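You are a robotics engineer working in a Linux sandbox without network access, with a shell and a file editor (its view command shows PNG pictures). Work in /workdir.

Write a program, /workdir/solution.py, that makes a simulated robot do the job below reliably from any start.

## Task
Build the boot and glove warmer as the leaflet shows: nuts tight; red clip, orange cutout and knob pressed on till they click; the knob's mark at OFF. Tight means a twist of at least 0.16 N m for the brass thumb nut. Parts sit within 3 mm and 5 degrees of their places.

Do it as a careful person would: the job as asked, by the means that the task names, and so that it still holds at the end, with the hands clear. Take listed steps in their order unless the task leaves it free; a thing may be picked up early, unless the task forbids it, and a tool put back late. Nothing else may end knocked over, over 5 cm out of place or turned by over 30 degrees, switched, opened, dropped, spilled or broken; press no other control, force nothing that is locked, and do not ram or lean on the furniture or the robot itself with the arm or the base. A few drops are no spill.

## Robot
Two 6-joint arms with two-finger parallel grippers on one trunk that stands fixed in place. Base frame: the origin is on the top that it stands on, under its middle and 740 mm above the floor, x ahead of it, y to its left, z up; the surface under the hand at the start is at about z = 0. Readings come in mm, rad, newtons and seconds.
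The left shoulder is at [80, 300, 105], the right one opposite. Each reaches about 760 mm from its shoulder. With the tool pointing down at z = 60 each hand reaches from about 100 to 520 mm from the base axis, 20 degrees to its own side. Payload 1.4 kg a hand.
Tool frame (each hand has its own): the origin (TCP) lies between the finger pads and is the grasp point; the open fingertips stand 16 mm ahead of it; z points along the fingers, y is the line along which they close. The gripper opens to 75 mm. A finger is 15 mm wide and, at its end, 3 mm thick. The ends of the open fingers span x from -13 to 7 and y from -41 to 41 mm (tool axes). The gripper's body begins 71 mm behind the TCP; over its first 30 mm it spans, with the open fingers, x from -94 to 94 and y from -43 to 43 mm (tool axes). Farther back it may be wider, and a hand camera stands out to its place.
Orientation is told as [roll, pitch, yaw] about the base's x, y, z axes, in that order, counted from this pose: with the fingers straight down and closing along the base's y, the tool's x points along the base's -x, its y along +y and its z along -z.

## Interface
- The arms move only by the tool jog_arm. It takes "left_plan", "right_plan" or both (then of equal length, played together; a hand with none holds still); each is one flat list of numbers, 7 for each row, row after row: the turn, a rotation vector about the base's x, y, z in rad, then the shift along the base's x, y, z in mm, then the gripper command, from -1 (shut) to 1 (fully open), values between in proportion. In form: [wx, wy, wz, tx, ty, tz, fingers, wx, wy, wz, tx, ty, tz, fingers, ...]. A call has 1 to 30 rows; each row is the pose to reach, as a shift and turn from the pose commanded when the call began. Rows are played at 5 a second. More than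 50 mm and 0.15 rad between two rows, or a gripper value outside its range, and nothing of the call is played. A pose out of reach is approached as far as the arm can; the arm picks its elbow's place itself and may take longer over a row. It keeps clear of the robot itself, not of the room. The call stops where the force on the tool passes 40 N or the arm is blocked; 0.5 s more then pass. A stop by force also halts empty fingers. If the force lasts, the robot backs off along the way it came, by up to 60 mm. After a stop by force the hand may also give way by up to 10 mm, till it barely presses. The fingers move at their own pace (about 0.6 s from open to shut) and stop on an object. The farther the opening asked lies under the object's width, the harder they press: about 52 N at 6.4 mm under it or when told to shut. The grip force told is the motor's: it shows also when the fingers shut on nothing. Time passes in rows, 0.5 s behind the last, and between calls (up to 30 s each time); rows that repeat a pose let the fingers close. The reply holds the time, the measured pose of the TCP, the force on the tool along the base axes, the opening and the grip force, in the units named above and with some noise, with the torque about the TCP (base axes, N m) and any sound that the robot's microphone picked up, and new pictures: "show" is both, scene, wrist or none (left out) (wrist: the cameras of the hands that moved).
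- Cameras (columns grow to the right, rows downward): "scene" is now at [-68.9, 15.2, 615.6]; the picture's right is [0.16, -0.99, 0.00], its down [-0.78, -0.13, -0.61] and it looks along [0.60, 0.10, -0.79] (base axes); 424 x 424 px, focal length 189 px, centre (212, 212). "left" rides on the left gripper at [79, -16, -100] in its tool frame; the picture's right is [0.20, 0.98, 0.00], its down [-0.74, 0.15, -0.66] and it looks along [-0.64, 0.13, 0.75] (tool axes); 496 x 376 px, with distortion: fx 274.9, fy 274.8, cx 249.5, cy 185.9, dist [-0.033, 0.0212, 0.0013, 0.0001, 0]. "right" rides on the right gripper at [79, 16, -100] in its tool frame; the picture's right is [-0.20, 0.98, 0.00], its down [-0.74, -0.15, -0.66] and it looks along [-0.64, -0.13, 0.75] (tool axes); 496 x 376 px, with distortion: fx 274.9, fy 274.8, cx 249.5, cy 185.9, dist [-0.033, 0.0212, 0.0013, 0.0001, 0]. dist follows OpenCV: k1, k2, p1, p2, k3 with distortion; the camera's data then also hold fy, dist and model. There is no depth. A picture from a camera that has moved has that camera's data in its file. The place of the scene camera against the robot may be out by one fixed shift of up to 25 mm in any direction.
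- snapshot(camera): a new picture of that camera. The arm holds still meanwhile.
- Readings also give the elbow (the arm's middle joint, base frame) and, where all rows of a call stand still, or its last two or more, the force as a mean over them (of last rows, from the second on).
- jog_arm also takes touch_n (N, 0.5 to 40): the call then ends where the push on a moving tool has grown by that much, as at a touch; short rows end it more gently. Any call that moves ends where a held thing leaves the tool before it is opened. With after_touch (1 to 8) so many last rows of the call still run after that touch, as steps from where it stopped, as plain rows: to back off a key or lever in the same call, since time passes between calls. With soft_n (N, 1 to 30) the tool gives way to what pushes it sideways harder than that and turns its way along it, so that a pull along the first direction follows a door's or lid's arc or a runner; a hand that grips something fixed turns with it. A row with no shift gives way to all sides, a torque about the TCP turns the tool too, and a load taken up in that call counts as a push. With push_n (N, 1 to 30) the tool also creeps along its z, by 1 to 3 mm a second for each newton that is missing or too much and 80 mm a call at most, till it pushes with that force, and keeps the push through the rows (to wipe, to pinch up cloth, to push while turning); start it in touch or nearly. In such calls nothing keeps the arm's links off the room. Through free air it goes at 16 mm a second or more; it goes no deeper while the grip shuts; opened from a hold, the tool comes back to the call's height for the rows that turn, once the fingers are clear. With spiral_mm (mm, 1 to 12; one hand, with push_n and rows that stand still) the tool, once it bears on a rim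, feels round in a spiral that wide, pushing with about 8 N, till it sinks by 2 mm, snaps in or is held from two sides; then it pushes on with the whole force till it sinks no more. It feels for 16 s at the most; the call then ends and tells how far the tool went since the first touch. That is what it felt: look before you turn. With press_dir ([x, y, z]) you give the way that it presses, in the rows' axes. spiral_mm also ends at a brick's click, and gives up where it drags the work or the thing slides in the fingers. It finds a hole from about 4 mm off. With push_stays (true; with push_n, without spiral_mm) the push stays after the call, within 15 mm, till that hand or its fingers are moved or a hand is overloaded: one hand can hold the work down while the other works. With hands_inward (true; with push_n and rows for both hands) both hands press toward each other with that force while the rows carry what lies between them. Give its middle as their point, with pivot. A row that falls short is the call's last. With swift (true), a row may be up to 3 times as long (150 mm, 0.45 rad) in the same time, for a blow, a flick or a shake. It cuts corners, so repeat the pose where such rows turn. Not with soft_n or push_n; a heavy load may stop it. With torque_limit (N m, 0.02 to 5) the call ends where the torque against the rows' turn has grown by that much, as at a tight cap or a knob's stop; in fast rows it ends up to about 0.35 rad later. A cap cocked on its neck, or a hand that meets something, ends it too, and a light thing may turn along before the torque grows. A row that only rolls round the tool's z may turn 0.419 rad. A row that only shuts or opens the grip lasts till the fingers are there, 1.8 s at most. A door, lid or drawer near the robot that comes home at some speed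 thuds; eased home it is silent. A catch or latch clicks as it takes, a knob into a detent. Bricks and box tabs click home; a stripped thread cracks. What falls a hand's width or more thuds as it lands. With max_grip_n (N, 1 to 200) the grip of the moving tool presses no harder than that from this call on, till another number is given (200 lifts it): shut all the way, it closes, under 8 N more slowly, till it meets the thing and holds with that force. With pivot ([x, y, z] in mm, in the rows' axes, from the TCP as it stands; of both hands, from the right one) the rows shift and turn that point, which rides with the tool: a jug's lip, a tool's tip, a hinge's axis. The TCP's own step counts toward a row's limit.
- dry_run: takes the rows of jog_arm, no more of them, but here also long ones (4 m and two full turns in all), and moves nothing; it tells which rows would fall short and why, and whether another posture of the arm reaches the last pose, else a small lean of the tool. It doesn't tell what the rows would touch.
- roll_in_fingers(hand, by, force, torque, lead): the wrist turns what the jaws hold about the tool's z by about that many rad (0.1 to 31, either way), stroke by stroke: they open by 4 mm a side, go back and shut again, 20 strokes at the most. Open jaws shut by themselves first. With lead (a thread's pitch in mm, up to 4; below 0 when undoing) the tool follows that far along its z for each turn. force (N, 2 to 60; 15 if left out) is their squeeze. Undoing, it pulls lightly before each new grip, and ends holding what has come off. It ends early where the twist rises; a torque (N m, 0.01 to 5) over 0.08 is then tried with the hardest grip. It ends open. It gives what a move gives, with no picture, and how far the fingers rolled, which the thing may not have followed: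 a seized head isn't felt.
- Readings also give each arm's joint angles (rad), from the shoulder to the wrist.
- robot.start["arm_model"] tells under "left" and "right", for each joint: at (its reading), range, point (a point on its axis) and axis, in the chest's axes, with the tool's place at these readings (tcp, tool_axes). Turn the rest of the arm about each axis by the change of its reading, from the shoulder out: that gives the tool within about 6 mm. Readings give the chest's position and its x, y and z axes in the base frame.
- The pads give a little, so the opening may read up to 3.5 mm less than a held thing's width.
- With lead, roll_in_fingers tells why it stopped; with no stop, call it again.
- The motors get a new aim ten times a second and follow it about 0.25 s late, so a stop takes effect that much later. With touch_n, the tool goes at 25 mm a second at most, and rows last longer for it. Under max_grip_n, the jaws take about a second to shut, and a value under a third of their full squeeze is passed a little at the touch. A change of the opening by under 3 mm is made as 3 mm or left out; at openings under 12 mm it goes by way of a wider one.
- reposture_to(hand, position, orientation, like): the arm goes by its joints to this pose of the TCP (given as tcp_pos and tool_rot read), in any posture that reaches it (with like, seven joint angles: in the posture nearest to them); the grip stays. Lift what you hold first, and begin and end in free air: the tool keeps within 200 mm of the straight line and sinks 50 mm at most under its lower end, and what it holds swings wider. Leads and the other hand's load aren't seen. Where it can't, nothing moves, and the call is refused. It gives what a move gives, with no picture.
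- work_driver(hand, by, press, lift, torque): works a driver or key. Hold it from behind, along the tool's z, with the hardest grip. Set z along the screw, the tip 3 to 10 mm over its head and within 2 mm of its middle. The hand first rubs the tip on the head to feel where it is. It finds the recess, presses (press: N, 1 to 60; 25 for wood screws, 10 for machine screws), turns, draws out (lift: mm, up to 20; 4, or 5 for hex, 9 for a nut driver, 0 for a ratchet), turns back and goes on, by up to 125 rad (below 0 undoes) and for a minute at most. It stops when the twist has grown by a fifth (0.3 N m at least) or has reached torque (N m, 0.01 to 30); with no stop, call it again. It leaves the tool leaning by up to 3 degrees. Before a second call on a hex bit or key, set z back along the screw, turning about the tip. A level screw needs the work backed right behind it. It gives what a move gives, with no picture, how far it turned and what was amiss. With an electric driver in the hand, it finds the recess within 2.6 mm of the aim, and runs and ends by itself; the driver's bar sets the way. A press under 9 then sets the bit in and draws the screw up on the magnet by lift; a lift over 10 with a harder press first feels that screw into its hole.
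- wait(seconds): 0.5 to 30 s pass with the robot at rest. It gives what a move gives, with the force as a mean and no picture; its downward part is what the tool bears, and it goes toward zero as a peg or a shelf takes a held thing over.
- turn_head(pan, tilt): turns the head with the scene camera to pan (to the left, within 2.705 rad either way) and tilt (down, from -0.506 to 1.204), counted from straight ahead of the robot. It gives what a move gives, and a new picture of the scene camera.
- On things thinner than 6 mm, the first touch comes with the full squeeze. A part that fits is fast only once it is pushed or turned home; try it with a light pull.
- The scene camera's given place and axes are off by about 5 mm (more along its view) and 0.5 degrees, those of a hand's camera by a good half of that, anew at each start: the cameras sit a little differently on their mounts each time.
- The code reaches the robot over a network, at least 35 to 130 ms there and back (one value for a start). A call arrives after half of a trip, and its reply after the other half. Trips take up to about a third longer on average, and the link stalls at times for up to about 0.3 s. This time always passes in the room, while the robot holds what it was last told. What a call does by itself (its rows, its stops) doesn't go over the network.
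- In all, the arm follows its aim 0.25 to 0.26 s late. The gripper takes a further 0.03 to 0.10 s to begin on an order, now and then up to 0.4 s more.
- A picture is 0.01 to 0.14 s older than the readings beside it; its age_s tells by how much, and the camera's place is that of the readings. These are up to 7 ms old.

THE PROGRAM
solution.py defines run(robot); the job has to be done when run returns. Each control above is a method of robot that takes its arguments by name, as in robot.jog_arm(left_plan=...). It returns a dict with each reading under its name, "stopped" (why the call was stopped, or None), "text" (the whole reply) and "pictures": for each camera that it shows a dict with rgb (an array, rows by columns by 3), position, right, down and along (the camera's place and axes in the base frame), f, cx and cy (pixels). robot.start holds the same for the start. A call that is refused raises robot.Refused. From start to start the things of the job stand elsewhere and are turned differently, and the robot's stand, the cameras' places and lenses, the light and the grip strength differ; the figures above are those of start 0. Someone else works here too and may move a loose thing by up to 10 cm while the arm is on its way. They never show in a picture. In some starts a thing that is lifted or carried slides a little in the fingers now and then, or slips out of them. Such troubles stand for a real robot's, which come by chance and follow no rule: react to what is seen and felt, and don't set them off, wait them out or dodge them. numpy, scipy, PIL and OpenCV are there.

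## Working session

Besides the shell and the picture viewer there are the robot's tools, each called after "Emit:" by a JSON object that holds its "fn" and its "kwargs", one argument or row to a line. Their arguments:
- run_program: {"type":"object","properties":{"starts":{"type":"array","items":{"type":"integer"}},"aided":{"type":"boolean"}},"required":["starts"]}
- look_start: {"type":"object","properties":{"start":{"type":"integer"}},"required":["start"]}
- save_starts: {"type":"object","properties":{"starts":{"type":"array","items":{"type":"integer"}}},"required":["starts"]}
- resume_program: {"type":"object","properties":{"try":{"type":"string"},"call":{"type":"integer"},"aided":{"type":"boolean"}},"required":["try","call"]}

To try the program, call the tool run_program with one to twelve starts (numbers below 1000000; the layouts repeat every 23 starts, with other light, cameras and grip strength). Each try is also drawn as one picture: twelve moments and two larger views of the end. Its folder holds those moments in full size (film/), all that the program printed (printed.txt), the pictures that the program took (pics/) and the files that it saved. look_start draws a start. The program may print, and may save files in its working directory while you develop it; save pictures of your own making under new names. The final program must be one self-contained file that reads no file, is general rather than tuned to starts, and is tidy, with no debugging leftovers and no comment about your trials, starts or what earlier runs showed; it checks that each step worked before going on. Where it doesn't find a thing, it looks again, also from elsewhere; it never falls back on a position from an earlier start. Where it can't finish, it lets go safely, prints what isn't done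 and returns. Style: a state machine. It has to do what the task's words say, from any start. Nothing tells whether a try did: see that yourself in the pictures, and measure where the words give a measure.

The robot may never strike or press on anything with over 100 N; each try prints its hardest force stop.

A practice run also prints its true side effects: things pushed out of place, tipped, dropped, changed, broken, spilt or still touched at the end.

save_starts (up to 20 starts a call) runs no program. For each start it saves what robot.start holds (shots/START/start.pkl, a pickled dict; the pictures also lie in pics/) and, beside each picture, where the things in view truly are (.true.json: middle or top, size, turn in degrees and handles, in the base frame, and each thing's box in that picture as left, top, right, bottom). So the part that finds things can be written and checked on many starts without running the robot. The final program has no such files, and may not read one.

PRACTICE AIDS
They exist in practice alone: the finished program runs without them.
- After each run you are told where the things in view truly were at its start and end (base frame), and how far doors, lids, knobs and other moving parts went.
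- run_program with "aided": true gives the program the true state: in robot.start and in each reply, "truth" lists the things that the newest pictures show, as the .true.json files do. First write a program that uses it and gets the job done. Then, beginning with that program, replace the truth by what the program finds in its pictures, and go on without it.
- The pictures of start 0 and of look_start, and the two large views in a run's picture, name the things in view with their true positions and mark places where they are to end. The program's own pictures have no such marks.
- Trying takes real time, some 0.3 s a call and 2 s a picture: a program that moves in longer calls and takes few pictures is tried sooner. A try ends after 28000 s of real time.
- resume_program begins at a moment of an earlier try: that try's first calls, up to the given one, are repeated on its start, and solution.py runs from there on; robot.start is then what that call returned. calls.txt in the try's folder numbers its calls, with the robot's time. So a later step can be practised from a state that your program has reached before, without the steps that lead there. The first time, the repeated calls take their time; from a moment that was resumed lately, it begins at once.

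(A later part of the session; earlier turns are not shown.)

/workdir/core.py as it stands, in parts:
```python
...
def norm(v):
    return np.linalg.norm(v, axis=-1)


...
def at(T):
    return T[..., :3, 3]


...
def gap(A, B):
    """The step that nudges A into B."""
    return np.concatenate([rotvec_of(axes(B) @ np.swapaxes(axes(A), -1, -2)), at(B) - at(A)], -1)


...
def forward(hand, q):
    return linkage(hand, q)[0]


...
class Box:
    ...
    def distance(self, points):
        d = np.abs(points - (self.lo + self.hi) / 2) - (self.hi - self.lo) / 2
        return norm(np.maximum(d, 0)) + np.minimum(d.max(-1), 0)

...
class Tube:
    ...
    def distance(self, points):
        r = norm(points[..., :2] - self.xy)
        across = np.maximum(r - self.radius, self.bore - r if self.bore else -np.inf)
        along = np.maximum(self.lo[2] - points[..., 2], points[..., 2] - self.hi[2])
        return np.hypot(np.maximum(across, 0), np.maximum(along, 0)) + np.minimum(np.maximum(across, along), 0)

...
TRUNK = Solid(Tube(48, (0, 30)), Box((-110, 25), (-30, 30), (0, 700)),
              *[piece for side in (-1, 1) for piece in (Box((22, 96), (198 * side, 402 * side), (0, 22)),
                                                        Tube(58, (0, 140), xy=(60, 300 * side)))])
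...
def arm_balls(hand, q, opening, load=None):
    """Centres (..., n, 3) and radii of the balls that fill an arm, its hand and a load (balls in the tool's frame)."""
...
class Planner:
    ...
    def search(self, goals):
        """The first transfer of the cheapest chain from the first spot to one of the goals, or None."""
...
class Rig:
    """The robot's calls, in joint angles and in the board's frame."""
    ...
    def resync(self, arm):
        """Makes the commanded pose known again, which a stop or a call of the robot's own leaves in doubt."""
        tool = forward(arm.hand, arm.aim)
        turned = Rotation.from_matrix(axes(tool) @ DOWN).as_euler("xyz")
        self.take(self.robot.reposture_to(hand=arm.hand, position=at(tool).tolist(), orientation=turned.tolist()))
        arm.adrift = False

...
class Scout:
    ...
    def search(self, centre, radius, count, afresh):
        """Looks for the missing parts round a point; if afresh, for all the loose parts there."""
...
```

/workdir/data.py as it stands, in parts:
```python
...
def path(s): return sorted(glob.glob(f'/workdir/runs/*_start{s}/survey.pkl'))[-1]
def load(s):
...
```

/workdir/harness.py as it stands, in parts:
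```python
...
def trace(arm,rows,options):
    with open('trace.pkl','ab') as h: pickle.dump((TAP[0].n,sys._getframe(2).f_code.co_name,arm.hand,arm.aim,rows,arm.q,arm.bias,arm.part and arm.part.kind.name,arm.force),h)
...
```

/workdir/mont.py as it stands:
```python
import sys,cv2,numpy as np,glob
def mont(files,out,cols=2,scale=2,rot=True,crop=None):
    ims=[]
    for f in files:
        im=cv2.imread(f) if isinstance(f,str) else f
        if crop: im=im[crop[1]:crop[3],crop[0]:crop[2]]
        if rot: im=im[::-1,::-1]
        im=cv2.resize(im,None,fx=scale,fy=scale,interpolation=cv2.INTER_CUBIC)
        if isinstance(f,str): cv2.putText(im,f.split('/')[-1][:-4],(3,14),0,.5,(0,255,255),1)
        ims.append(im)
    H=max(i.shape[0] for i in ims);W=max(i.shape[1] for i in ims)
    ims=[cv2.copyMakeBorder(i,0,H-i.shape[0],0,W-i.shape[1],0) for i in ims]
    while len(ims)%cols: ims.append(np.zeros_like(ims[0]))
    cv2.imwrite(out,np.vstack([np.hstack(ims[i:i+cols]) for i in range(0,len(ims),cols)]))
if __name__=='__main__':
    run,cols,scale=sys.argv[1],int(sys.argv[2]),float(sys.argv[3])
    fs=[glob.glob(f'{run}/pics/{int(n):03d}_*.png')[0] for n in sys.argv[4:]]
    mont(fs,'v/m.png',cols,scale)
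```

View /workdir/runs/015_start1/film.png

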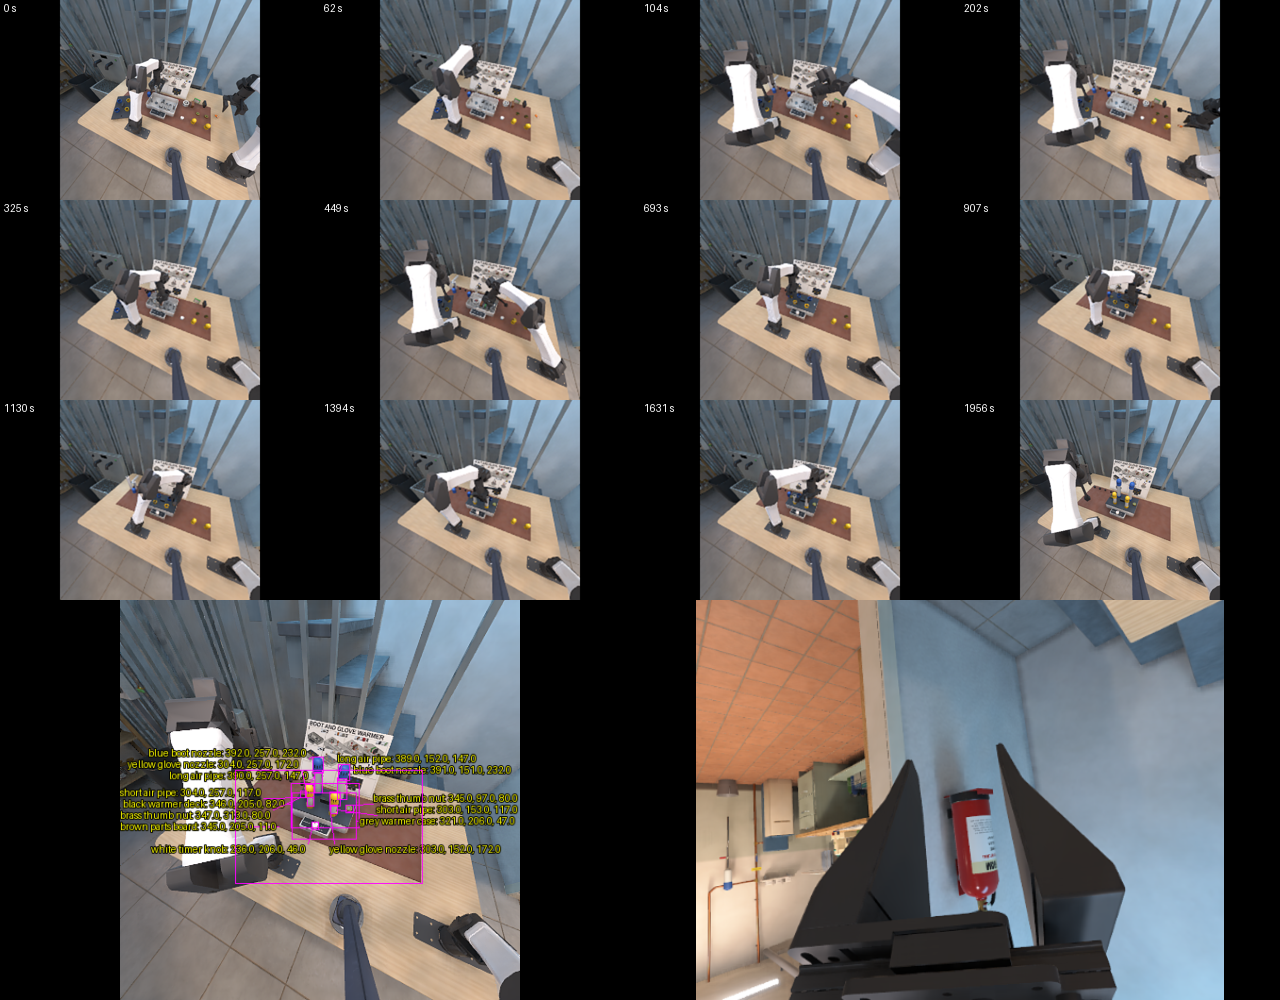

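```bash
cd /workdir && ls runs/015_start1/film shots/1 shots/1/pics start0 start0/pics; python3 -c "
import json,glob
for f in glob.glob('shots/0/pics/*scene*.true.json'):
    d=json.load(open(f))
    for t in (d if isinstance(d,list) else d.get('things',d)): print({k:v for k,v in t.items() if k!='box'})
" | cut -c1-220 | grep -iE "nozzle|place|goal|nut|clip|cutout|knob"
```

```text
runs/015_start1/film:
00_0s.png
01_62s.png
02_104s.png
03_202s.png
04_325s.png
05_449s.png
06_693s.png
07_907s.png
08_1130s.png
09_1394s.png
10_1631s.png
11_1956s.png

shots/1:
pics
start.pkl

shots/1/pics:
000_left.json
000_left.png
000_left.true.json
000_right.json
000_right.png
000_right.true.json
000_scene.json
000_scene.png
000_scene.true.json

start0:
pics

start0/pics:
000_left.json
000_left.png
000_right.json
000_right.png
000_scene.json
000_scene.png
{'name': 'blue boot nozzle', 'centre': [408.0, 388.0, 32.0], 'size': [40.0, 40.0, 52.0], 'yaw': 70.0, 'tilt': 0, 'foot_top_z': [6.0, 58.0]}
{'name': 'yellow glove nozzle', 'centre': [285.0, -285.0, 32.0], 'size': [34.0, 34.0, 52.0], 'yaw': -90.0, 'tilt': 0, 'foot_top_z': [6.0, 58.0]}
{'name': 'blue boot nozzle', 'centre': [389.0, 174.0, 32.0], 'size': [40.0, 40.0, 52.0], 'yaw': 180.0, 'tilt': 0, 'foot_top_z': [6.0, 58.0]}
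{'name': 'yellow glove nozzle', 'centre': [285.0, -365.0, 32.0], 'size': [34.0, 34.0, 52.0], 'yaw': -90.0, 'tilt': 0, 'foot_top_z': [6.0, 58.0]}
{'name': 'red fan clip', 'centre': [490.0, -79.0, 12.0], 'size': [16.0, 16.0, 12.0], 'yaw': 125.0, 'tilt': 0, 'foot_top_z': [6.0, 18.0]}
{'name': 'orange thermal cutout', 'centre': [443.0, -376.0, 14.0], 'size': [16.0, 16.0, 30.0], 'yaw': -137.0, 'tilt': 90, 'foot_top_z': [6.0, 22.0]}
{'name': 'brass thumb nut', 'centre': [460.0, -443.0, 8.0], 'size': [30.0, 30.0, 16.0], 'yaw': 171.0, 'tilt': 0, 'foot_top_z': [0.0, 16.0]}
```

```bash
cd /workdir && awk '/Fitted the knob/{f++} f==1' runs/015_start2/log.txt | grep -vE "case |trim" | head -44 | cut -c1-150; echo ...; awk '/Fitted the thumb nut/{f++} f==1' runs/015_start2/log.txt | grep -vE "case |trim" | head -30 | cut -c1-150;  grep -h -A1 "twist" runs/015_start{1,3,17}/log.txt | cut -c1-130 | head -40
```

```text
Fitted the knob.
  612 == choose call 313
  612 thumb nut right c5.6 w30 t30>30 [  68. -376.    6.]>[  0. 108.  72.] hold[ 4. -0. 22.]
  620   [view 317]
  620   near ['1262/0.76/0.96', '1272/0.77/0.96', '1239/0.77/0.94', '1140/0.68/0.94', '0/0.31/0.55', '717/0.45/0.89'] [ 0.  -0.5  0.   1.  -0.4 -0.2]
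  624   closed 27.2 30 [-0.  -0.1  0.1  0.6 -0.5  0. ]
  626   [view 322]
  626   hold 0.7 68 [ 0.2  1.7 -0.  -0.4 -0.5 -0.3] slid 0.72 68 [ 0.2  1.6 -0.  -1.5 -0.7  1.1]
  626 == deliver call 322
  630   [view 324]
  630   hold 0.67 67 [ 0.  -0.7  0.  -0.4 -0.2  0.1] slid 0.7 68 [ 0.2 -1.1 -0.  -1.4 -0.5  1.4]
  636   [view 327]
  636   hold 0.71 67 [ 0.1 -0.8 -0.1 -0.1 -0.2 -0.1] slid 0.69 69 [ 0.1 -2.   0.  -3.  -0.7  3.3]
  636   hover [-0.4 -0.   0.  -1.  -1.4 19.8] [0. 0. 0.]
  639   seek [-0.9  0.4  0.2 -3.3 -3.8 14.2] [4.5 6.4 7.2]
  641   lower [-0.1 -0.4  0.2 -1.1 -3.  13.2] [-3.5 -5.3  1.8]
  643   push 4 [-0.6  0.   0.1 -1.1 -2.9 13.8] [-2.1 -5.   1.7] []
  645   eased [-0.1 -0.2  0.1  0.2 -1.3 14.4] [-3.6 -5.4 -1.8]
  648   [view 335]
  648   seating 0.23 97 [ 1.3  0.5 -0.   0.2 -0.2 15. ]
  648 == turn call 335
  657   [view 339]
  657   seating 0.26 80 [-0.3  0.3  0.   0.1  0.  -1.6]
Setback: the thumb nut isn't where it was
  657 == choose call 339
  661   [view 342]
  668   [view 345]
  675   [view 348]
  675 found 3 views [('thumb nut', array([ 3., 93., 87.]))]
  675 == choose call 348
  675 thumb nut right c6.0 w30 t30>30 [  69. -448.    0.]>[  0. 108.  72.] hold[ 4. -0. 22.]
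  687   [view 352]
  687   near ['1263/0.78/0.98', '1212/0.77/0.95', '1261/0.78/0.97', '1223/0.75/0.98', '644/0.41/0.64', '599/0.40/0.78'] [-0.7 -0.3  0.  -0.4 -1.4  0.2
  692   closed 28.2 30 [ 0.2  0.5 -0.1 -2.1 -0.  -1.9]
  694   [view 358]
  694   hold 0.67 70 [-0.  -0.7  0.1 -0.8 -0.3 -0.5] slid 0.72 70 [-0.1  1.9  0.2 -2.4 -0.3  0.8]
  694 == deliver call 358
  700   [view 360]
  700   hold 0.65 71 [-0.2 -0.7  0.1 -1.2 -0.1 -0.2] slid 0.7 71 [-0.1 -1.4  0.1 -3.5 -0.4  2.5]
  705   [view 363]
  705   hold 0.64 54 [-0.1  3.   0.1 -0.8 -0.3 -0.8] slid 0.74 57 [-0.1  6.6 -0.   1.4  0.4 -3.7]
  705   hover [-7.2  1.7  0.2 -0.8 -4.8 21.9] [0. 0. 0.]
  709   seek [-0.9  0.1  0.5 -2.6 -1.4 11.4] [3.5 5.8 0.9]
  710   lower [ 0.1 -0.   0.2 -1.8 -0.8  6.6] [-2.7 -3.2 -0.3]
...
Fitted the thumb nut.
 1089 == choose call 576
 1089 thumb nut left c11.1 w30 t13>8 [-5. 95. 87.]>[-205.  -52.   15.] hold[ 8. -0. 12.]
 1096   [view 578]
 1096   near ['0/0.13/0.67', '0/0.23/0.77', '0/0.26/0.77', '0/0.15/0.88', '0/0.24/0.84', '0/0.21/0.61'] [-0.  -0.1 -1.9  0.4 -0.3  0. ]
Setback: the thumb nut isn't where it was
 1096 == choose call 578
 1100   [view 581]
 1103   [view 583]
 1111   [view 586]
 1121   [view 590]
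 1121 found 4 views [('thumb nut', array([18., 71., 87.]))]
 1121 == choose call 590
 1121 thumb nut left c5.6 w30 t60>30 [24. 66. 87.]>[   2. -108.   72.] hold[-7. -0. 22.]
 1132   [view 594]
 1132   near ['0/0.32/0.83', '647/0.47/0.95', '0/0.35/0.85', '639/0.39/0.93', '514/0.39/0.83'] [-0.1 -0.1 -0.1 -3.7 -1.2 -0.4]
 1137   closed 25.6 30 [ 0.2  0.3  0.1 -0.8 -0.6 -0.8]
 1139   [view 600]
 1139   hold 0.54 54 [-0.2  0.7 -0.2  0.8 -0.4  0.3] slid 0.55 55 [-0.2 -9.  -0.2 -1.7 -0.3 -0.4]
 1139 == deliver call 600
 1145   [view 602]
 1145   hold 0.44 58 [-0.1  0.8 -0.1  0.9 -0.2  0.5] slid 0.55 50 [-0.2 -8.3 -0.2 -2.7 -0.1  2.6]
 1150   [view 605]
 1150   hold 0.55 50 [-0.2 -0.3 -0.1 -1.   0.1  1.6] slid 0.57 53 [ 0.5 -0.9  0.3 -1.8 -0.4  2.5]
 1150   hover [-0.4  1.1 -0.  -0.6 -0.6 18. ] [0. 0. 0.]
 1154   seek [-0.7  1.6 -0.2 -1.3 -2.9 10.5] [ 0.7 -1.2  0.5]
 1155   lower [-1.3  0.5  0.1  0.3 -2.3  5. ] [ 0.3 -5.5  4. ]
 1157   lower [-1.2 -0.1 -0.1  0.4 -2.1  4.6] [ 0.5 -1.7  3.3]
 1159   push 4 [-0.8  0.2  0.3  0.3 -2.4  4.5] [ 0.3 -2.6  4.1] []
 1160   eased [-0.6  0.  -0.1  0.2 -1.7  5.8] [ 0.1  2.5 -3.3]
  756   twist [  2.5  -0.5   1.8   1.3   1.1 -27.5] [-0.1 -0.3  0.1] []
  758   twist [  1.6   2.3  -2.2   5.9   0.4 -26.5] [-0.1 -0.3  0.1] []
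  759   twist [  0.7   0.3  -0.6   4.5  -0.1 -23.6] [-0.1 -0.3  0.1] []
  760   twist [  0.9  -0.6   0.9   2.6   0.6 -21.9] [-0.1 -0.3  0.1] []
  761   twist [  1.6  -0.   -0.2   3.5  -0.1 -23.6] [-0.1 -0.4  0.1] []
  767   [view 393]
--
  783   twist [  0.3   0.1   1.4   2.6  -1.7 -28.4] [ 0.1 -0.3  0.1] []
  784   twist [  0.3  -0.1  -0.2   3.1  -1.  -15.4] [ 0.1 -0.1  0.2] []
  785   twist [-0.4  0.5 -0.1  1.6  0.8 -8.7] [ 0.  -0.1  0.2] []
  786   twist [ 0.9 -0.  -0.3  2.1 -1.4 -8.9] [ 0.1 -0.3  0.3] []
  788   twist [ 0.2  0.2  1.2  0.2  1.8 -9.2] [-0.  -0.4  0.2] []
  793   [view 406]
--
  800   twist [-1.1  1.2 -0.5  0.4  3.  -5.8] [-0.   0.3  0.2] []
  801   twist [-0.4  0.1  0.4 -0.6 -1.  -1.6] [-0.1  0.2  0.3] []
  805   [view 416]
--
 1040   twist [  0.2   0.3  -1.1  -2.2  -3.1 -23.1] [0.3 0.1 0.1] []
 1042   twist [ -1.    0.7  -0.7  -1.2  -1.7 -20. ] [0.2 0.1 0.1] []
 1043   twist [ -1.4   1.   -1.6  -0.3  -0.8 -19.6] [0.2 0.1 0.1] []
 1044   twist [ -1.6  -1.5   2.1  -3.6  -1.1 -21.4] [0.3 0.  0.1] []
 1045   twist [ -1.7  -0.9   1.8  -2.3   0.4 -19.3] [ 0.3 -0.   0.1] []
 1048   [view 535]
--
 1059   twist [  0.4   1.1  -1.4  -1.4  -2.5 -25.4] [ 0.2 -0.   0.1] []
 1060   twist [ -0.1   1.3  -1.4  -0.2  -2.  -20.9] [0.3 0.1 0.1] []
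 1062   twist [ -0.6   0.1   0.8  -3.2  -2.3 -25.4] [0.3 0.  0.1] []
 1063   twist [ -3.1   0.4  -1.3  -0.5   0.5 -19.9] [0.3 0.  0.1] []
 1064   twist [ -1.6   0.2   0.   -1.3  -1.8 -20.4] [0.3 0.  0.1] []
 1067   [view 546]
--
 1078   twist [  0.3   0.5   0.6  -3.8  -2.  -23.3] [0.2 0.  0.1] []
 1079   twist [  0.4  -1.5   1.9  -3.5  -3.1 -21.4] [0.3 0.  0.1] []
 1080   twist [ -1.5   1.5  -2.6   1.   -1.1 -20.5] [0.2 0.1 0.1] []
 1081   twist [ -1.3   0.3  -0.2  -1.4  -1.7 -21.6] [0.2 0.  0.1] []
 1082   twist [ -1.6  -0.5   0.5  -2.1  -1.5 -20.4] [0.3 0.1 0.1] []
 1086   [view 557]
--
 1096   twist [  0.7  -0.8   1.7  -3.5  -2.  -22.7] [0.3 0.1 0.1] []
```

```bash
cd /workdir && cat > st.py <<'EOF'
"""per kind: seek/lower/eased/seating heights. st.py run"""
import sys,glob,re,collections,numpy as np
S=collections.defaultdict(list)
def vec(l): return np.array(re.search(r'\[([^\]]*)\]',l).group(1).split(),float)
for d in sorted(glob.glob(f'/workdir/runs/{sys.argv[1]}_start*')):
    s=d.split('start')[1];cur=None;rec={}
    for l in open(d+'/log.txt'):
        m=re.match(r' *\d+ ([a-z ]+) (left|right) c',l)
        if m: cur=m.group(1);rec={}
        if ' seek ' in l: rec={'seek':vec(l)[5]}
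        if ' lower ' in l: rec['low']=vec(l)[5]
        if ' push ' in l: rec['f']=l.split()[2]
        if ' eased ' in l: rec['ez']=vec(l)[5]
        if ' seating ' in l and 'ez' in rec:
            v=vec(l);S[cur].append(f"{s}:{rec['seek']:.0f}>{rec.get('low',-9):.1f}>{rec['f']}N>{rec['ez']:.1f}|{v[5]:.1f},{np.hypot(*v[3:5]):.1f},{np.hypot(*v[:2]):.0f}d,{l.split()[2]}");rec={}
for k,v in S.items(): print(k,' '.join(v))
EOF
python3 st.py 015; cat > k4.py <<'EOF'
from harness import *
import pickle
tr=[];h=open('runs/015_start14/trace.pkl','rb')
try:
    while 1: tr.append(pickle.load(h))
except EOFError: pass
rows=tr[-1][4];np.set_printoptions(precision=2);print(rows)
for q in rows:
    c,r=arm_balls('right',q,29);d=TRUNK.distance(c)-r;i=d.argmin();print(i,len(r),d[i].round(1),c[i],r[i],d[:6].round(), at(forward('right',q)))
EOF
python3 k4.py; grep -h "STOP" runs/0*/log.txt | cut -c1-260 | sort | uniq | head -20
```

```text
orange cutout 0:3>0.9>12N>-0.0|0.5,0.1,0d,0.85 1:5>0.2>16N>-0.9|0.8,0.1,0d,0.84 17:5>1.5>28N>0.3|0.8,0.1,0d,0.84 2:6>0.1>20N>-0.5|-0.4,0.4,0d,0.78 3:6>0.3>16N>-0.8|-0.4,0.0,0d,0.85 4:7>1.6>28N>-0.1|0.6,0.1,1d,0.84 5:5>-0.5>16N>-1.7|-0.6,0.1,0d,0.85
fan wheel 0:27>-0.4>8N>0.0|-0.2,0.4,1d,0.65 1:28>-0.3>8N>-0.4|-0.1,0.2,1d,0.63 17:29>0.2>8N>0.3|0.0,0.2,0d,0.66 2:22>-0.4>8N>-0.3|0.3,0.3,0d,0.68 3:31>-0.1>8N>0.0|0.0,0.4,0d,0.65 4:28>0.1>8N>0.0|0.1,0.2,0d,0.66 5:30>0.4>8N>0.2|-0.2,0.4,0d,0.63
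heater 0:9>-0.4>8N>-0.6|-0.5,0.4,0d,0.85 1:12>-0.1>8N>0.1|-0.3,0.4,0d,0.89 17:10>0.2>8N>-0.0|-0.2,0.2,1d,0.89 2:6>-1.8>8N>-1.0|-0.2,0.2,0d,0.87 3:6>-1.0>8N>-0.7|0.2,0.4,1d,0.87 4:11>-0.3>8N>-0.9|-0.8,0.4,0d,0.84 5:11>-0.1>8N>-0.0|-0.6,0.1,0d,0.86
red clip 1:2>0.9>24N>-1.1|-0.8,0.2,1d,0.71 17:2>-0.2>16N>-1.3|-0.6,0.1,1d,0.84 2:2>1.5>24N>-0.3|-0.3,0.1,2d,0.84 3:4>1.6>16N>0.3|-0.3,0.3,1d,0.65 4:1>-0.3>16N>-1.6|-1.1,0.2,0d,0.76 5:2>-0.5>16N>-1.8|-0.5,0.2,1d,0.79
dust filter 1:7>-1.1>8N>0.9|-0.4,0.2,2d,0.76 17:12>0.1>8N>0.3|-0.1,0.2,0d,0.84 2:11>4.1>8N>4.7|3.5,0.4,1d,0.81 3:4>-0.4>8N>0.1|0.0,0.2,1d,0.77 4:13>0.2>8N>-0.1|-0.7,0.3,0d,0.82 5:10>-0.5>8N>-0.1|0.0,0.4,1d,0.77
charcoal filter 1:4>-1.8>8N>-0.9|-1.0,0.4,0d,0.73 17:11>-0.4>8N>-0.3|-0.9,0.1,1d,0.83 2:9>-0.8>8N>-0.7|-0.8,0.3,1d,0.7 3:13>12.2>8N>12.8|13.9,0.0,1d,0.3 4:13>-0.8>8N>-0.8|-0.8,0.4,1d,0.65 5:8>-0.9>8N>-0.4|-0.7,0.4,0d,0.8
deck 1:15>-0.6>4N>-0.4|0.9,0.7,0d,0.74 17:14>0.2>4N>0.2|1.0,0.6,0d,0.82 2:9>0.8>4N>1.2|0.4,1.3,0d,0.75 3:13>8.3>4N>9.0|5.9,0.9,2d,0.72 4:15>0.0>4N>0.4|-0.2,0.3,0d,0.73 5:14>1.0>4N>0.7|0.3,0.4,0d,0.73
knob 1:8>0.7>20N>-0.9|-0.1,0.2,2d,0.81 17:7>-0.1>16N>-1.5|-0.4,0.3,1d,0.79 2:6>-0.4>16N>-0.9|0.2,0.4,1d,0.81 3:8>-0.8>20N>-1.9|-0.4,0.5,2d,0.82 4:8>0.3>16N>-1.0|-0.8,0.3,1d,0.81 5:6>0.3>20N>-0.9|-0.8,0.4,1d,0.7
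thumb nut 1:14>5.5>4N>5.9|6.3,0.6,2d,0.7 1:9>7.6>4N>8.4|7.5,0.2,1d,0.76 17:13>5.1>4N>5.5|4.2,0.4,1d,0.65 17:13>4.9>4N>5.0|4.6,0.6,3d,0.6 2:14>13.2>4N>14.4|15.0,0.3,1d,0.23 2:11>7.1>4N>8.5|7.8,0.4,1d,0.71 2:10>4.6>4N>5.8|7.2,0.2,1d,0.24 2:4>-4.5>4N>-5.0|4.7,0.8,3d,0.52 3:6>5.6>4N>7.3|7.6,0.1,1d,0.69 3:13>6.7>4N>7.4|8.5,0.4,1d,0.68 4:14>6.3>4N>6.9|6.7,0.2,0d,0.67 4:8>-0.5>4N>-1.2|0.7,0.8,3d,0.71 5:12>4.6>4N>5.1|6.0,0.9,4d,0.63 5:11>6.7>4N>7.5|7.8,0.5,1d,0.79
short pipe 1:17>13.9>20N>-0.2|1.2,0.1,0d,0.67 1:18>15.3>20N>0.5|0.9,0.2,1d,0.69 17:18>13.1>20N>-0.1|0.3,0.0,1d,0.79 17:18>13.1>20N>0.3|1.0,0.1,1d,0.79 2:17>11.3>20N>-0.9|0.1,0.0,0d,0.8 2:16>12.5>20N>-2.2|-0.3,0.2,0d,0.79 3:18>12.3>20N>0.9|0.5,0.1,0d,0.69 3:16>14.2>20N>-0.7|0.9,0.1,1d,0.86 4:17>13.2>20N>0.3|0.3,0.1,1d,0.71 4:18>14.5>20N>0.5|1.5,0.0,0d,0.83 5:17>14.3>20N>0.3|0.5,0.0,0d,0.73 5:17>13.2>20N>-0.4|0.4,0.0,0d,0.89
long pipe 1:18>12.7>20N>-0.4|-0.5,0.1,0d,0.76 1:18>15.0>20N>0.6|0.7,0.1,1d,0.93 17:18>15.0>20N>0.2|0.1,0.0,1d,0.77 17:17>12.4>20N>0.6|0.5,0.1,0d,0.82 2:18>14.2>20N>0.1|-0.2,0.3,0d,0.77 2:18>15.3>20N>0.4|0.4,0.1,0d,0.69 3:17>15.5>20N>0.2|0.2,0.1,1d,0.76 3:17>13.9>20N>0.4|-0.1,0.3,1d,0.54 4:16>13.3>20N>-0.9|-0.6,0.2,1d,0.77 4:15>12.9>20N>0.0|1.1,0.1,1d,0.79 5:18>13.4>20N>0.1|-0.3,0.1,0d,0.77 5:18>14.9>20N>0.1|0.4,0.3,0d,0.93
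yellow nozzle 1:16>3.9>20N>4.1|4.6,0.3,1d,0.65 1:16>4.0>20N>4.1|4.2,0.3,0d,0.73 17:14>3.7>20N>3.8|3.7,0.4,0d,0.77 17:13>4.2>20N>4.3|4.2,0.3,1d,0.79 2:14>4.0>20N>4.9|3.3,0.7,1d,0.84 2:14>3.9>20N>4.3|4.7,0.4,0d,0.81 3:14>3.7>20N>3.6|4.5,0.7,0d,0.69 3:10>3.4>20N>3.7|3.9,0.4,0d,0.78 4:14>3.7>20N>4.0|4.3,0.1,1d,0.7 4:16>3.5>20N>3.5|4.4,0.3,1d,0.72 5:16>3.9>20N>3.9|4.8,0.2,0d,0.66 5:16>4.4>20N>4.3|4.6,0.3,1d,0.59
blue nozzle 1:12>5.7>20N>6.1|6.7,0.5,2d,0.75 1:14>5.9>20N>5.8|6.0,0.4,1d,0.77 17:17>9.3>20N>8.0|6.2,0.4,1d,0.86 17:18>6.0>20N>6.4|6.9,0.4,1d,0.81 2:14>4.7>20N>4.9|5.7,0.4,1d,0.82 2:12>4.3>20N>4.1|5.9,0.5,1d,0.77 3:13>5.2>20N>5.5|5.6,0.4,1d,0.9 3:8>4.5>20N>4.9|6.0,0.2,1d,0.7 4:13>4.8>20N>5.1|5.6,0.1,1d,0.78 4:13>5.4>20N>5.5|6.1,0.1,1d,0.84 5:15>5.2>20N>5.2|6.0,0.4,1d,0.74 5:13>5.3>20N>5.0|5.9,0.4,1d,0.8
[[ 1.11 -0.52  2.79 -0.04  0.18  0.1 ]
 [ 1.1  -0.61  2.78  0.05  0.19  0.11]
 [ 1.09 -0.69  2.77  0.14  0.2   0.12]
 [ 1.08 -0.73  2.76  0.19  0.21  0.13]
 [ 1.08 -0.73  2.76  0.19  0.21  0.13]]
169 184 15.2 [ 102.67 -174.92   24.88] 9.0 [ 52. 131. 106.  84.  61.  53.] [159.6  -40.06  43.44]
169 184 9.4 [ 100.66 -184.54   33.6 ] 9.0 [ 46. 126. 100.  82.  65.  56.] [157.22 -49.58  52.69]
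169 184 13.6 [  98.99 -192.9    43.8 ] 9.0 [ 40. 121.  95.  80.  69.  61.] [155.43 -58.09  64.16]
169 184 17.1 [  97.67 -198.01   48.  ] 9.0 [ 37. 119.  92.  79.  70.  63.] [154.09 -63.2   68.49]
169 184 17.0 [  97.67 -198.02   47.99] 9.0 [ 37. 119.  92.  79.  70.  63.] [154.09 -63.21  68.47]
  296 STOP ["right hand out of reach, approached as far as the arm can: row 4 (row 4: the arm would meet the robot's body; short by 4.0 mm and 0.0 rad)", "right joints allow a turn about the tool's z of: [2.269, -2.094]"] [ 1.1 -0.7  2.8  0.2  0.2  0.1] [ 1.1 
  664 STOP ["left joints allow a turn about the tool's z of: [0.0, -4.189]", 'stopped in row 5 (left hand): the held thing left the tool; the commanded pose is now the measured one'] [ 0.3 -0.1  2.1  1.2 -0.1 -1.9] [ 0.3 -0.1  2.2  1.1 -0.1 -1.9]
  672 STOP ["right joints allow a turn about the tool's z of: [0.524, -3.665]", 'stopped in row 14 (right hand): the torque grew by the amount asked; the commanded pose is now the measured one'] [ 0.47  0.26  1.69  1.24  0.01 -1.92] [ 0.46  0.34  1.57  1.26 -0
  773 STOP ["left joints allow a turn about the tool's z of: [1.047, -3.142]", 'stopped in row 10 (left hand): the torque grew by the amount asked; the commanded pose is now the measured one'] [-0.1  0.   1.9  1.2 -0.  -1.8] [-0.1  0.2  1.8  1.2  0.  -0.9]
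  797 STOP ["left joints allow a turn about the tool's z of: [0.524, -3.84]", 'stopped in row 15 (left hand): the torque grew by the amount asked; the commanded pose is now the measured one'] [-0.1  0.1  1.9  1.2  0.  -1.9] [-0.1  0.1  1.8  1.2 -0.  -1.5]
  797 STOP ["left joints allow a turn about the tool's z of: [3.84, -0.349]", 'stopped in row 4 (left hand): the torque grew by the amount asked; the commanded pose is now the measured one'] [ 0.   0.2  1.7  1.2 -0.  -0. ] [0.2 0.  1.9 1.2 0.  1.6]
  966 STOP ["right joints allow a turn about the tool's z of: [3.142, -0.873]", 'stopped in row 10 (right hand): the torque grew by the amount asked; the commanded pose is now the measured one'] [0.7 0.5 1.4 1.3 0.  0.9] [0.7 0.4 1.5 1.3 0.  1. ]
 1018 STOP ["left joints allow a turn about the tool's z of: [0.175, -4.014]", 'stopped in row 1 (left hand): the held thing left the tool; the commanded pose is now the measured one'] [-0.4  0.1  1.9  1.2 -0.  -1.9] [-0.4  0.1  1.9  1.2  0.1 -1.8]
 1036 STOP ["left joints allow a turn about the tool's z of: [3.665, -0.524]", 'stopped in row 7 (left hand): the torque grew by the amount asked; the commanded pose is now the measured one'] [-0.3  0.3  1.6  1.3  0.  -0.1] [-0.1  0.2  1.8  1.2  0.   1.4]
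 1081 STOP ["left joints allow a turn about the tool's z of: [1.047, -3.142]", 'stopped in row 8 (left hand): the torque grew by the amount asked; the commanded pose is now the measured one'] [-0.6  0.2  1.8  1.2 -0.  -1.5] [-0.6  0.3  1.7  1.2 -0.  -0.9]
 1261 STOP ["right joints allow a turn about the tool's z of: [0.524, -3.665]", 'stopped in row 15 (right hand): the torque grew by the amount asked; the commanded pose is now the measured one'] [-0.2  0.   2.   1.2 -0.  -1.9] [-0.2  0.1  1.9  1.2 -0.  -1.5]
 1264 STOP ["left joints allow a turn about the tool's z of: [3.84, -0.349]", 'stopped in row 4 (left hand): the torque grew by the amount asked; the commanded pose is now the measured one'] [-0.5  0.4  1.5  1.3  0.   1.2] [-0.5  0.3  1.6  1.3 -0.   1.6]
 1278 STOP ["left joints allow a turn about the tool's z of: [3.665, -0.524]", 'stopped in row 5 (left hand): the torque grew by the amount asked; the commanded pose is now the measured one'] [-0.5  0.4  1.5  1.3 -0.   1.2] [-0.5  0.3  1.6  1.3 -0.   1.5]
 1816 STOP ["right joints allow a turn about the tool's z of: [4.014, -0.175]", 'stopped in row 3 (right hand): the torque grew by the amount asked; the commanded pose is now the measured one'] [0.9 0.5 1.3 1.3 0.1 1.5] [0.9 0.5 1.3 1.3 0.1 1.8]
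 1830 STOP ["right joints allow a turn about the tool's z of: [3.84, -0.349]", 'stopped in row 5 (right hand): the torque grew by the amount asked; the commanded pose is now the measured one'] [0.9 0.5 1.3 1.3 0.  1.5] [0.9 0.5 1.3 1.3 0.  1.6]
 2544 STOP ["right joints allow a turn about the tool's z of: [0.698, -3.491]", 'stopped in row 3 (right hand): the torque grew by the amount asked; the commanded pose is now the measured one'] [ 0.6  0.4  1.5  1.2 -0.  -1.9] [ 0.6  0.5  1.4  1.3 -0.  -1.3]
```

```bash
cd /workdir && cat > solution.py <<'EOF'
import sys,os
os.environ['OPENBLAS_NUM_THREADS']='1'
sys.path.insert(0,'/workdir')
from harness import *
def run(robot):
    rig=Rig(robot);rng=np.random.default_rng(1);out=[]
    for arm in rig.arms:
        rig.resync(arm);start=forward(arm.hand,arm.aim);n=0
        while n<260:
            b=rng.uniform([-2.0,-1.4,1.2,-1.5,-1.2,-2],[2.0,1.2,2.94,1.5,1.2,2])
            T=forward(arm.hand,b)
            if T[2,2]>0.15 or not 5<T[2,3]<350: continue
            c,r=arm_balls(arm.hand,b,75)
            if (c[:,2]-r).min()<0 or (TRUNK.distance(c)-r)[2:].min()>25: continue
            a=b.copy();a[1:3]=(0.2,1.7);a[0]*=.6
            if forward(arm.hand,a)[2,3]<20: a[1]=-.1
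            q=np.vstack([np.linspace(arm.aim,a,4)[1:],np.linspace(a,b,40)[-27:]])
            steps=gap(start,forward(arm.hand,q))
            if norm(steps[:,:3]).max()>3: continue
            try: r=robot.dry_run(**{arm.hand+'_plan':np.c_[steps,np.ones(len(q))].ravel().tolist()})
            except robot.Refused as e: r={'text':'REF '+str(e)}
            out.append((arm.hand,q,r['text']));n+=1
    pickle.dump(out,open('dry.pkl','wb'))
EOF
awk '/Fitted the red clip/{f++} f==1' runs/015_start2/log.txt | grep -vE "case |trim" | head -26 | cut -c1-150;  awk '/Fitted the dust/{f++} f==1' runs/015_start3/log.txt | grep -vE "case |trim" | head -26 | cut -c1-150
```

```text
Fitted the red clip.
  439 == choose call 213
  439 dust filter right c3.6 w12 t8>8 [ 110. -335.    6.]>[  0. -39.  12.] hold[ 3. -0. 40.]
  445   [view 216]
  445   near ['1997/0.80/0.92', '1997/0.80/0.92', '1955/0.80/0.91', '1972/0.80/0.87', '-0/0.23/-0.38', '2135/0.81/0.94'] [-0.7 -0.2 -0.6  0.4 -0.7  0.
  450   closed 11.2 12 [-0.   0.2  0.   0.3 -0.2 -0.8]
  452   [view 222]
  452   hold 0.75 67 [ 0.9 -0.3  0.9 -0.3 -0.3 -0.8] slid 0.87 68 [ 1.2 -1.4  1.   0.5 -0.1 -3.9]
  452 == choose call 222
  452 dust filter right c4.2 w12 t7>6 [ 108. -335.   37.]>[  0. -39.  12.] hold[ 3. -0. 35.]
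  452 == deliver call 222
  456   [view 224]
  456   hold 0.88 68 [ 0.1 -0.5 -0.3  0.5  0.2 -1.7] slid 0.88 68 [ 0.1 -0.6 -0.3  0.5  0.2 -1.8]
  462   [view 227]
  462   hold 0.88 68 [ 0.  -0.2 -0.4  0.5  0.2 -1.3] slid 0.88 68 [ 0.  -0.2 -0.4  0.5  0.2 -1.3]
  462   hover [ 0.   0.2  0.  -0.6  1.8 21.1] [0. 0. 0.]
  466   seek [-0.3  0.2  0.5 -1.8 -1.  10.6] [-2.4 -2.3 -1.3]
  467   lower [-0.2  0.3  0.4 -1.4 -0.3  4.7] [2.2 3.4 3.7]
  469   lower [ 0.1  0.1  0.3 -1.6 -0.2  4.1] [2.2 2.9 4.9]
  471   push 4 [-0.1  0.   0.4 -1.5 -0.5  3.9] [3.5 4.9 6.3] []
  473   push 8 [ 0.  -0.1  0.4 -1.4 -0.8  3.3] [1.1 1.4 9.4] []
  474   eased [ 0.1 -0.   0.4 -0.9 -0.1  4.7] [-2.4 -1.2 -0.4]
  478   [view 237]
  478   seating 0.81 75 [-0.8 -0.1  0.9 -0.2  0.4  3.5]
Fitted the dust filter.
  478 == choose call 237
Fitted the dust filter.
  612 == choose call 326
  612 charcoal filter right c3.8 w56 t8>8 [ 129. -449.    0.]>[  0. -72.  12.] hold[ 3.  0. 40.]
  617   [view 329]
  617   near ['4454/0.95/0.83', '4454/0.95/0.83', '4451/0.95/0.83', '4455/0.95/0.83', '0/0.34/0.77', '2205/0.40/0.74'] [ 0.6 -0.2  0.1 -0.6  0.6 -0.1]
  623   closed 55.1 56 [-0.1 -0.1 -0.1 -0.8  0.3  0.4]
  624   [view 335]
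  624   hold 0.95 79 [-0.5 -0.7 -0.2 -0.4  0.4  0.3] slid 0.95 79 [-0.5 -0.7 -0.2 -0.5  0.4  0.4]
  624 == deliver call 335
  630   [view 337]
  630   hold 0.88 79 [-0.3 -0.7 -0.1 -0.6  0.4  0.5] slid 0.84 79 [ 0.2  2.9  0.3 -1.5 -0.2  3.4]
  635   [view 340]
  635   hold 0.71 73 [-0.2  2.8 -0.2  0.   0.1  1.4] slid 0.82 73 [-0.   3.6  0.  -0.6 -0.   2.9]
  635   hover [-4.8 -0.5 -0.3  0.1 -0.1 16.1] [0. 0. 0.]
  638   seek [-0.5  0.3  0.4 -3.6 -0.1 12.8] [ 0.4 -0.7  0.6]
  640   lower [ 0.3 -0.2  0.4 -3.2  0.4 12.2] [-1.  -1.3  4. ]
  642   push 4 [-0.3  0.4  0.5 -3.1  0.6 12.6] [3.  4.  5.2] []
  644   push 8 [-0.3  0.7  0.5 -3.5  0.7 11.5] [2.9 3.6 8.3] []
  645   eased [ 0.2  0.5  0.4 -2.9 -0.2 12.8] [-4.4 -4.5 -1.4]
  648   [view 349]
  648   seating 0.3 101 [-1.  -0.  -0.1  0.  -0.  13.9]
Fitted the charcoal filter.
  648 == choose call 349
  648 deck left c3.3 w14 t7>8 [-70. 290.   6.]>[ 0.  0. 66.] hold[ 1. -0. 27.]
  659   [view 353]
  659   near ['14655/0.73/0.48', '14652/0.73/0.48', '14661/0.73/0.48', '0/0.13/0.41'] [-0.  -0.3  0.3 -0.5  0.7 -0. ]
```

Emit:
{"fn": "run_program", "kwargs": {
  "starts": [14]
}}

```text
start 14: the program ran to its end; ended at 70 s after 522 calls; force stops 0; side effects: none; picture: runs/016_start14/film.png
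truly, at the start (base frame, mm): white fan wheel middle [395.0, -45.0, 20.0], turned -90.0 degrees; copper heater block middle [441.0, -127.0, 26.0], turned 29.0 degrees; green dust filter middle [289.0, -295.0, 23.0], turned -100.0 degrees; black charcoal filter middle [483.0, -251.0, 11.0], turned 26.0 degrees; black warmer deck middle [173.0, 522.0, 22.0], turned -68.0 degrees; blue boot nozzle middle [471.0, 466.0, 26.0], turned -58.0 degrees; yellow glove nozzle middle [235.0, -135.0, 32.0], turned -90.0 degrees; long air pipe middle [348.0, 450.0, 81.0], turned -39.0 degrees; blue boot nozzle middle [350.0, 385.0, 32.0], turned -90.0 degrees; short air pipe middle [434.0, 314.0, 51.0], turned -114.0 degrees; yellow glove nozzle middle [261.0, -232.0, 32.0], turned -90.0 degrees; orange thermal cutout middle [386.0, -179.0, 14.0], turned 60.0 degrees; brass thumb nut middle [325.0, -160.0, 14.0], turned -90.0 degrees; brass thumb nut middle [366.0, -286.0, 8.0], turned 127.0 degrees; white timer knob middle [163.0, -242.0, 16.0], turned 17.0 degrees; brown parts board middle [295.0, 155.0, 11.0], turned -90.0 degrees
truly, at the end (base frame, mm): white fan wheel middle [395.0, -45.0, 20.0], turned -90.0 degrees; copper heater block middle [441.0, -127.0, 26.0], turned 29.0 degrees; green dust filter middle [289.0, -295.0, 23.0], turned -100.0 degrees; black charcoal filter middle [483.0, -251.0, 11.0], turned 26.0 degrees; black warmer deck middle [173.0, 522.0, 22.0], turned -68.0 degrees; blue boot nozzle middle [471.0, 466.0, 26.0], turned -58.0 degrees; yellow glove nozzle middle [235.0, -135.0, 32.0], turned -90.0 degrees; long air pipe middle [348.0, 450.0, 81.0], turned -39.0 degrees; blue boot nozzle middle [350.0, 385.0, 32.0], turned -90.0 degrees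; short air pipe middle [434.0, 314.0, 51.0], turned -114.0 degrees; yellow glove nozzle middle [261.0, -232.0, 32.0], turned -90.0 degrees; orange thermal cutout middle [386.0, -179.0, 14.0], turned 60.0 degrees; brass thumb nut middle [325.0, -160.0, 14.0], turned -90.0 degrees; brass thumb nut middle [366.0, -286.0, 8.0], turned 127.0 degrees; white timer knob middle [163.0, -242.0, 16.0], turned 17.0 degrees; brown parts board middle [295.0, 155.0, 11.0], turned -90.0 degrees
```

```bash
cd /workdir && python3 vw.py 015_start3 335 337 340 349 015_start2 222 227 237 015_start1 1007 h=75 size=330 cols=4 raw=1 ahead=25; cat > k5.py <<'EOF'
from harness import *
import collections
D=pickle.load(open('runs/016_start14/dry.pkl','rb'))
print(collections.Counter(re.sub(r'[\d.]+','#',x) for h,q,t in D for x in re.findall(r'row \d+: [^;)\n]*',t)).most_common(12))
print([t[-420:] for h,q,t in D if 'body' in t][:2])
EOF
python3 k5.py
```

```text
[("row #: the arm would meet the robot's body", 249), ('row #: the arm would meet the other arm', 25), ("row #: the arm can't take that pose from this posture", 7), ('row #: joint # at its end (# is at the shoulder', 3), ('row #: the arm is stretched', 2)]
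["left hand would fall short: row 20, 21, 22, 23, 24, 25, 26, 27, 28, 29, 30 (row 20: the arm would meet the robot's body; short by 7.0 mm and 0.017 rad; no clear posture reaches the last pose from here; it does with the tool turned by [-0.052, 0.227, -0.122] rad about the base axes)", "left hand would fall short: row 21, 22, 23, 24, 25, 26, 27, 28, 29, 30 (row 21: the arm would meet the robot's body; short by 8.0 mm and 0.035 rad; no clear posture reaches the last pose from here)"]
```

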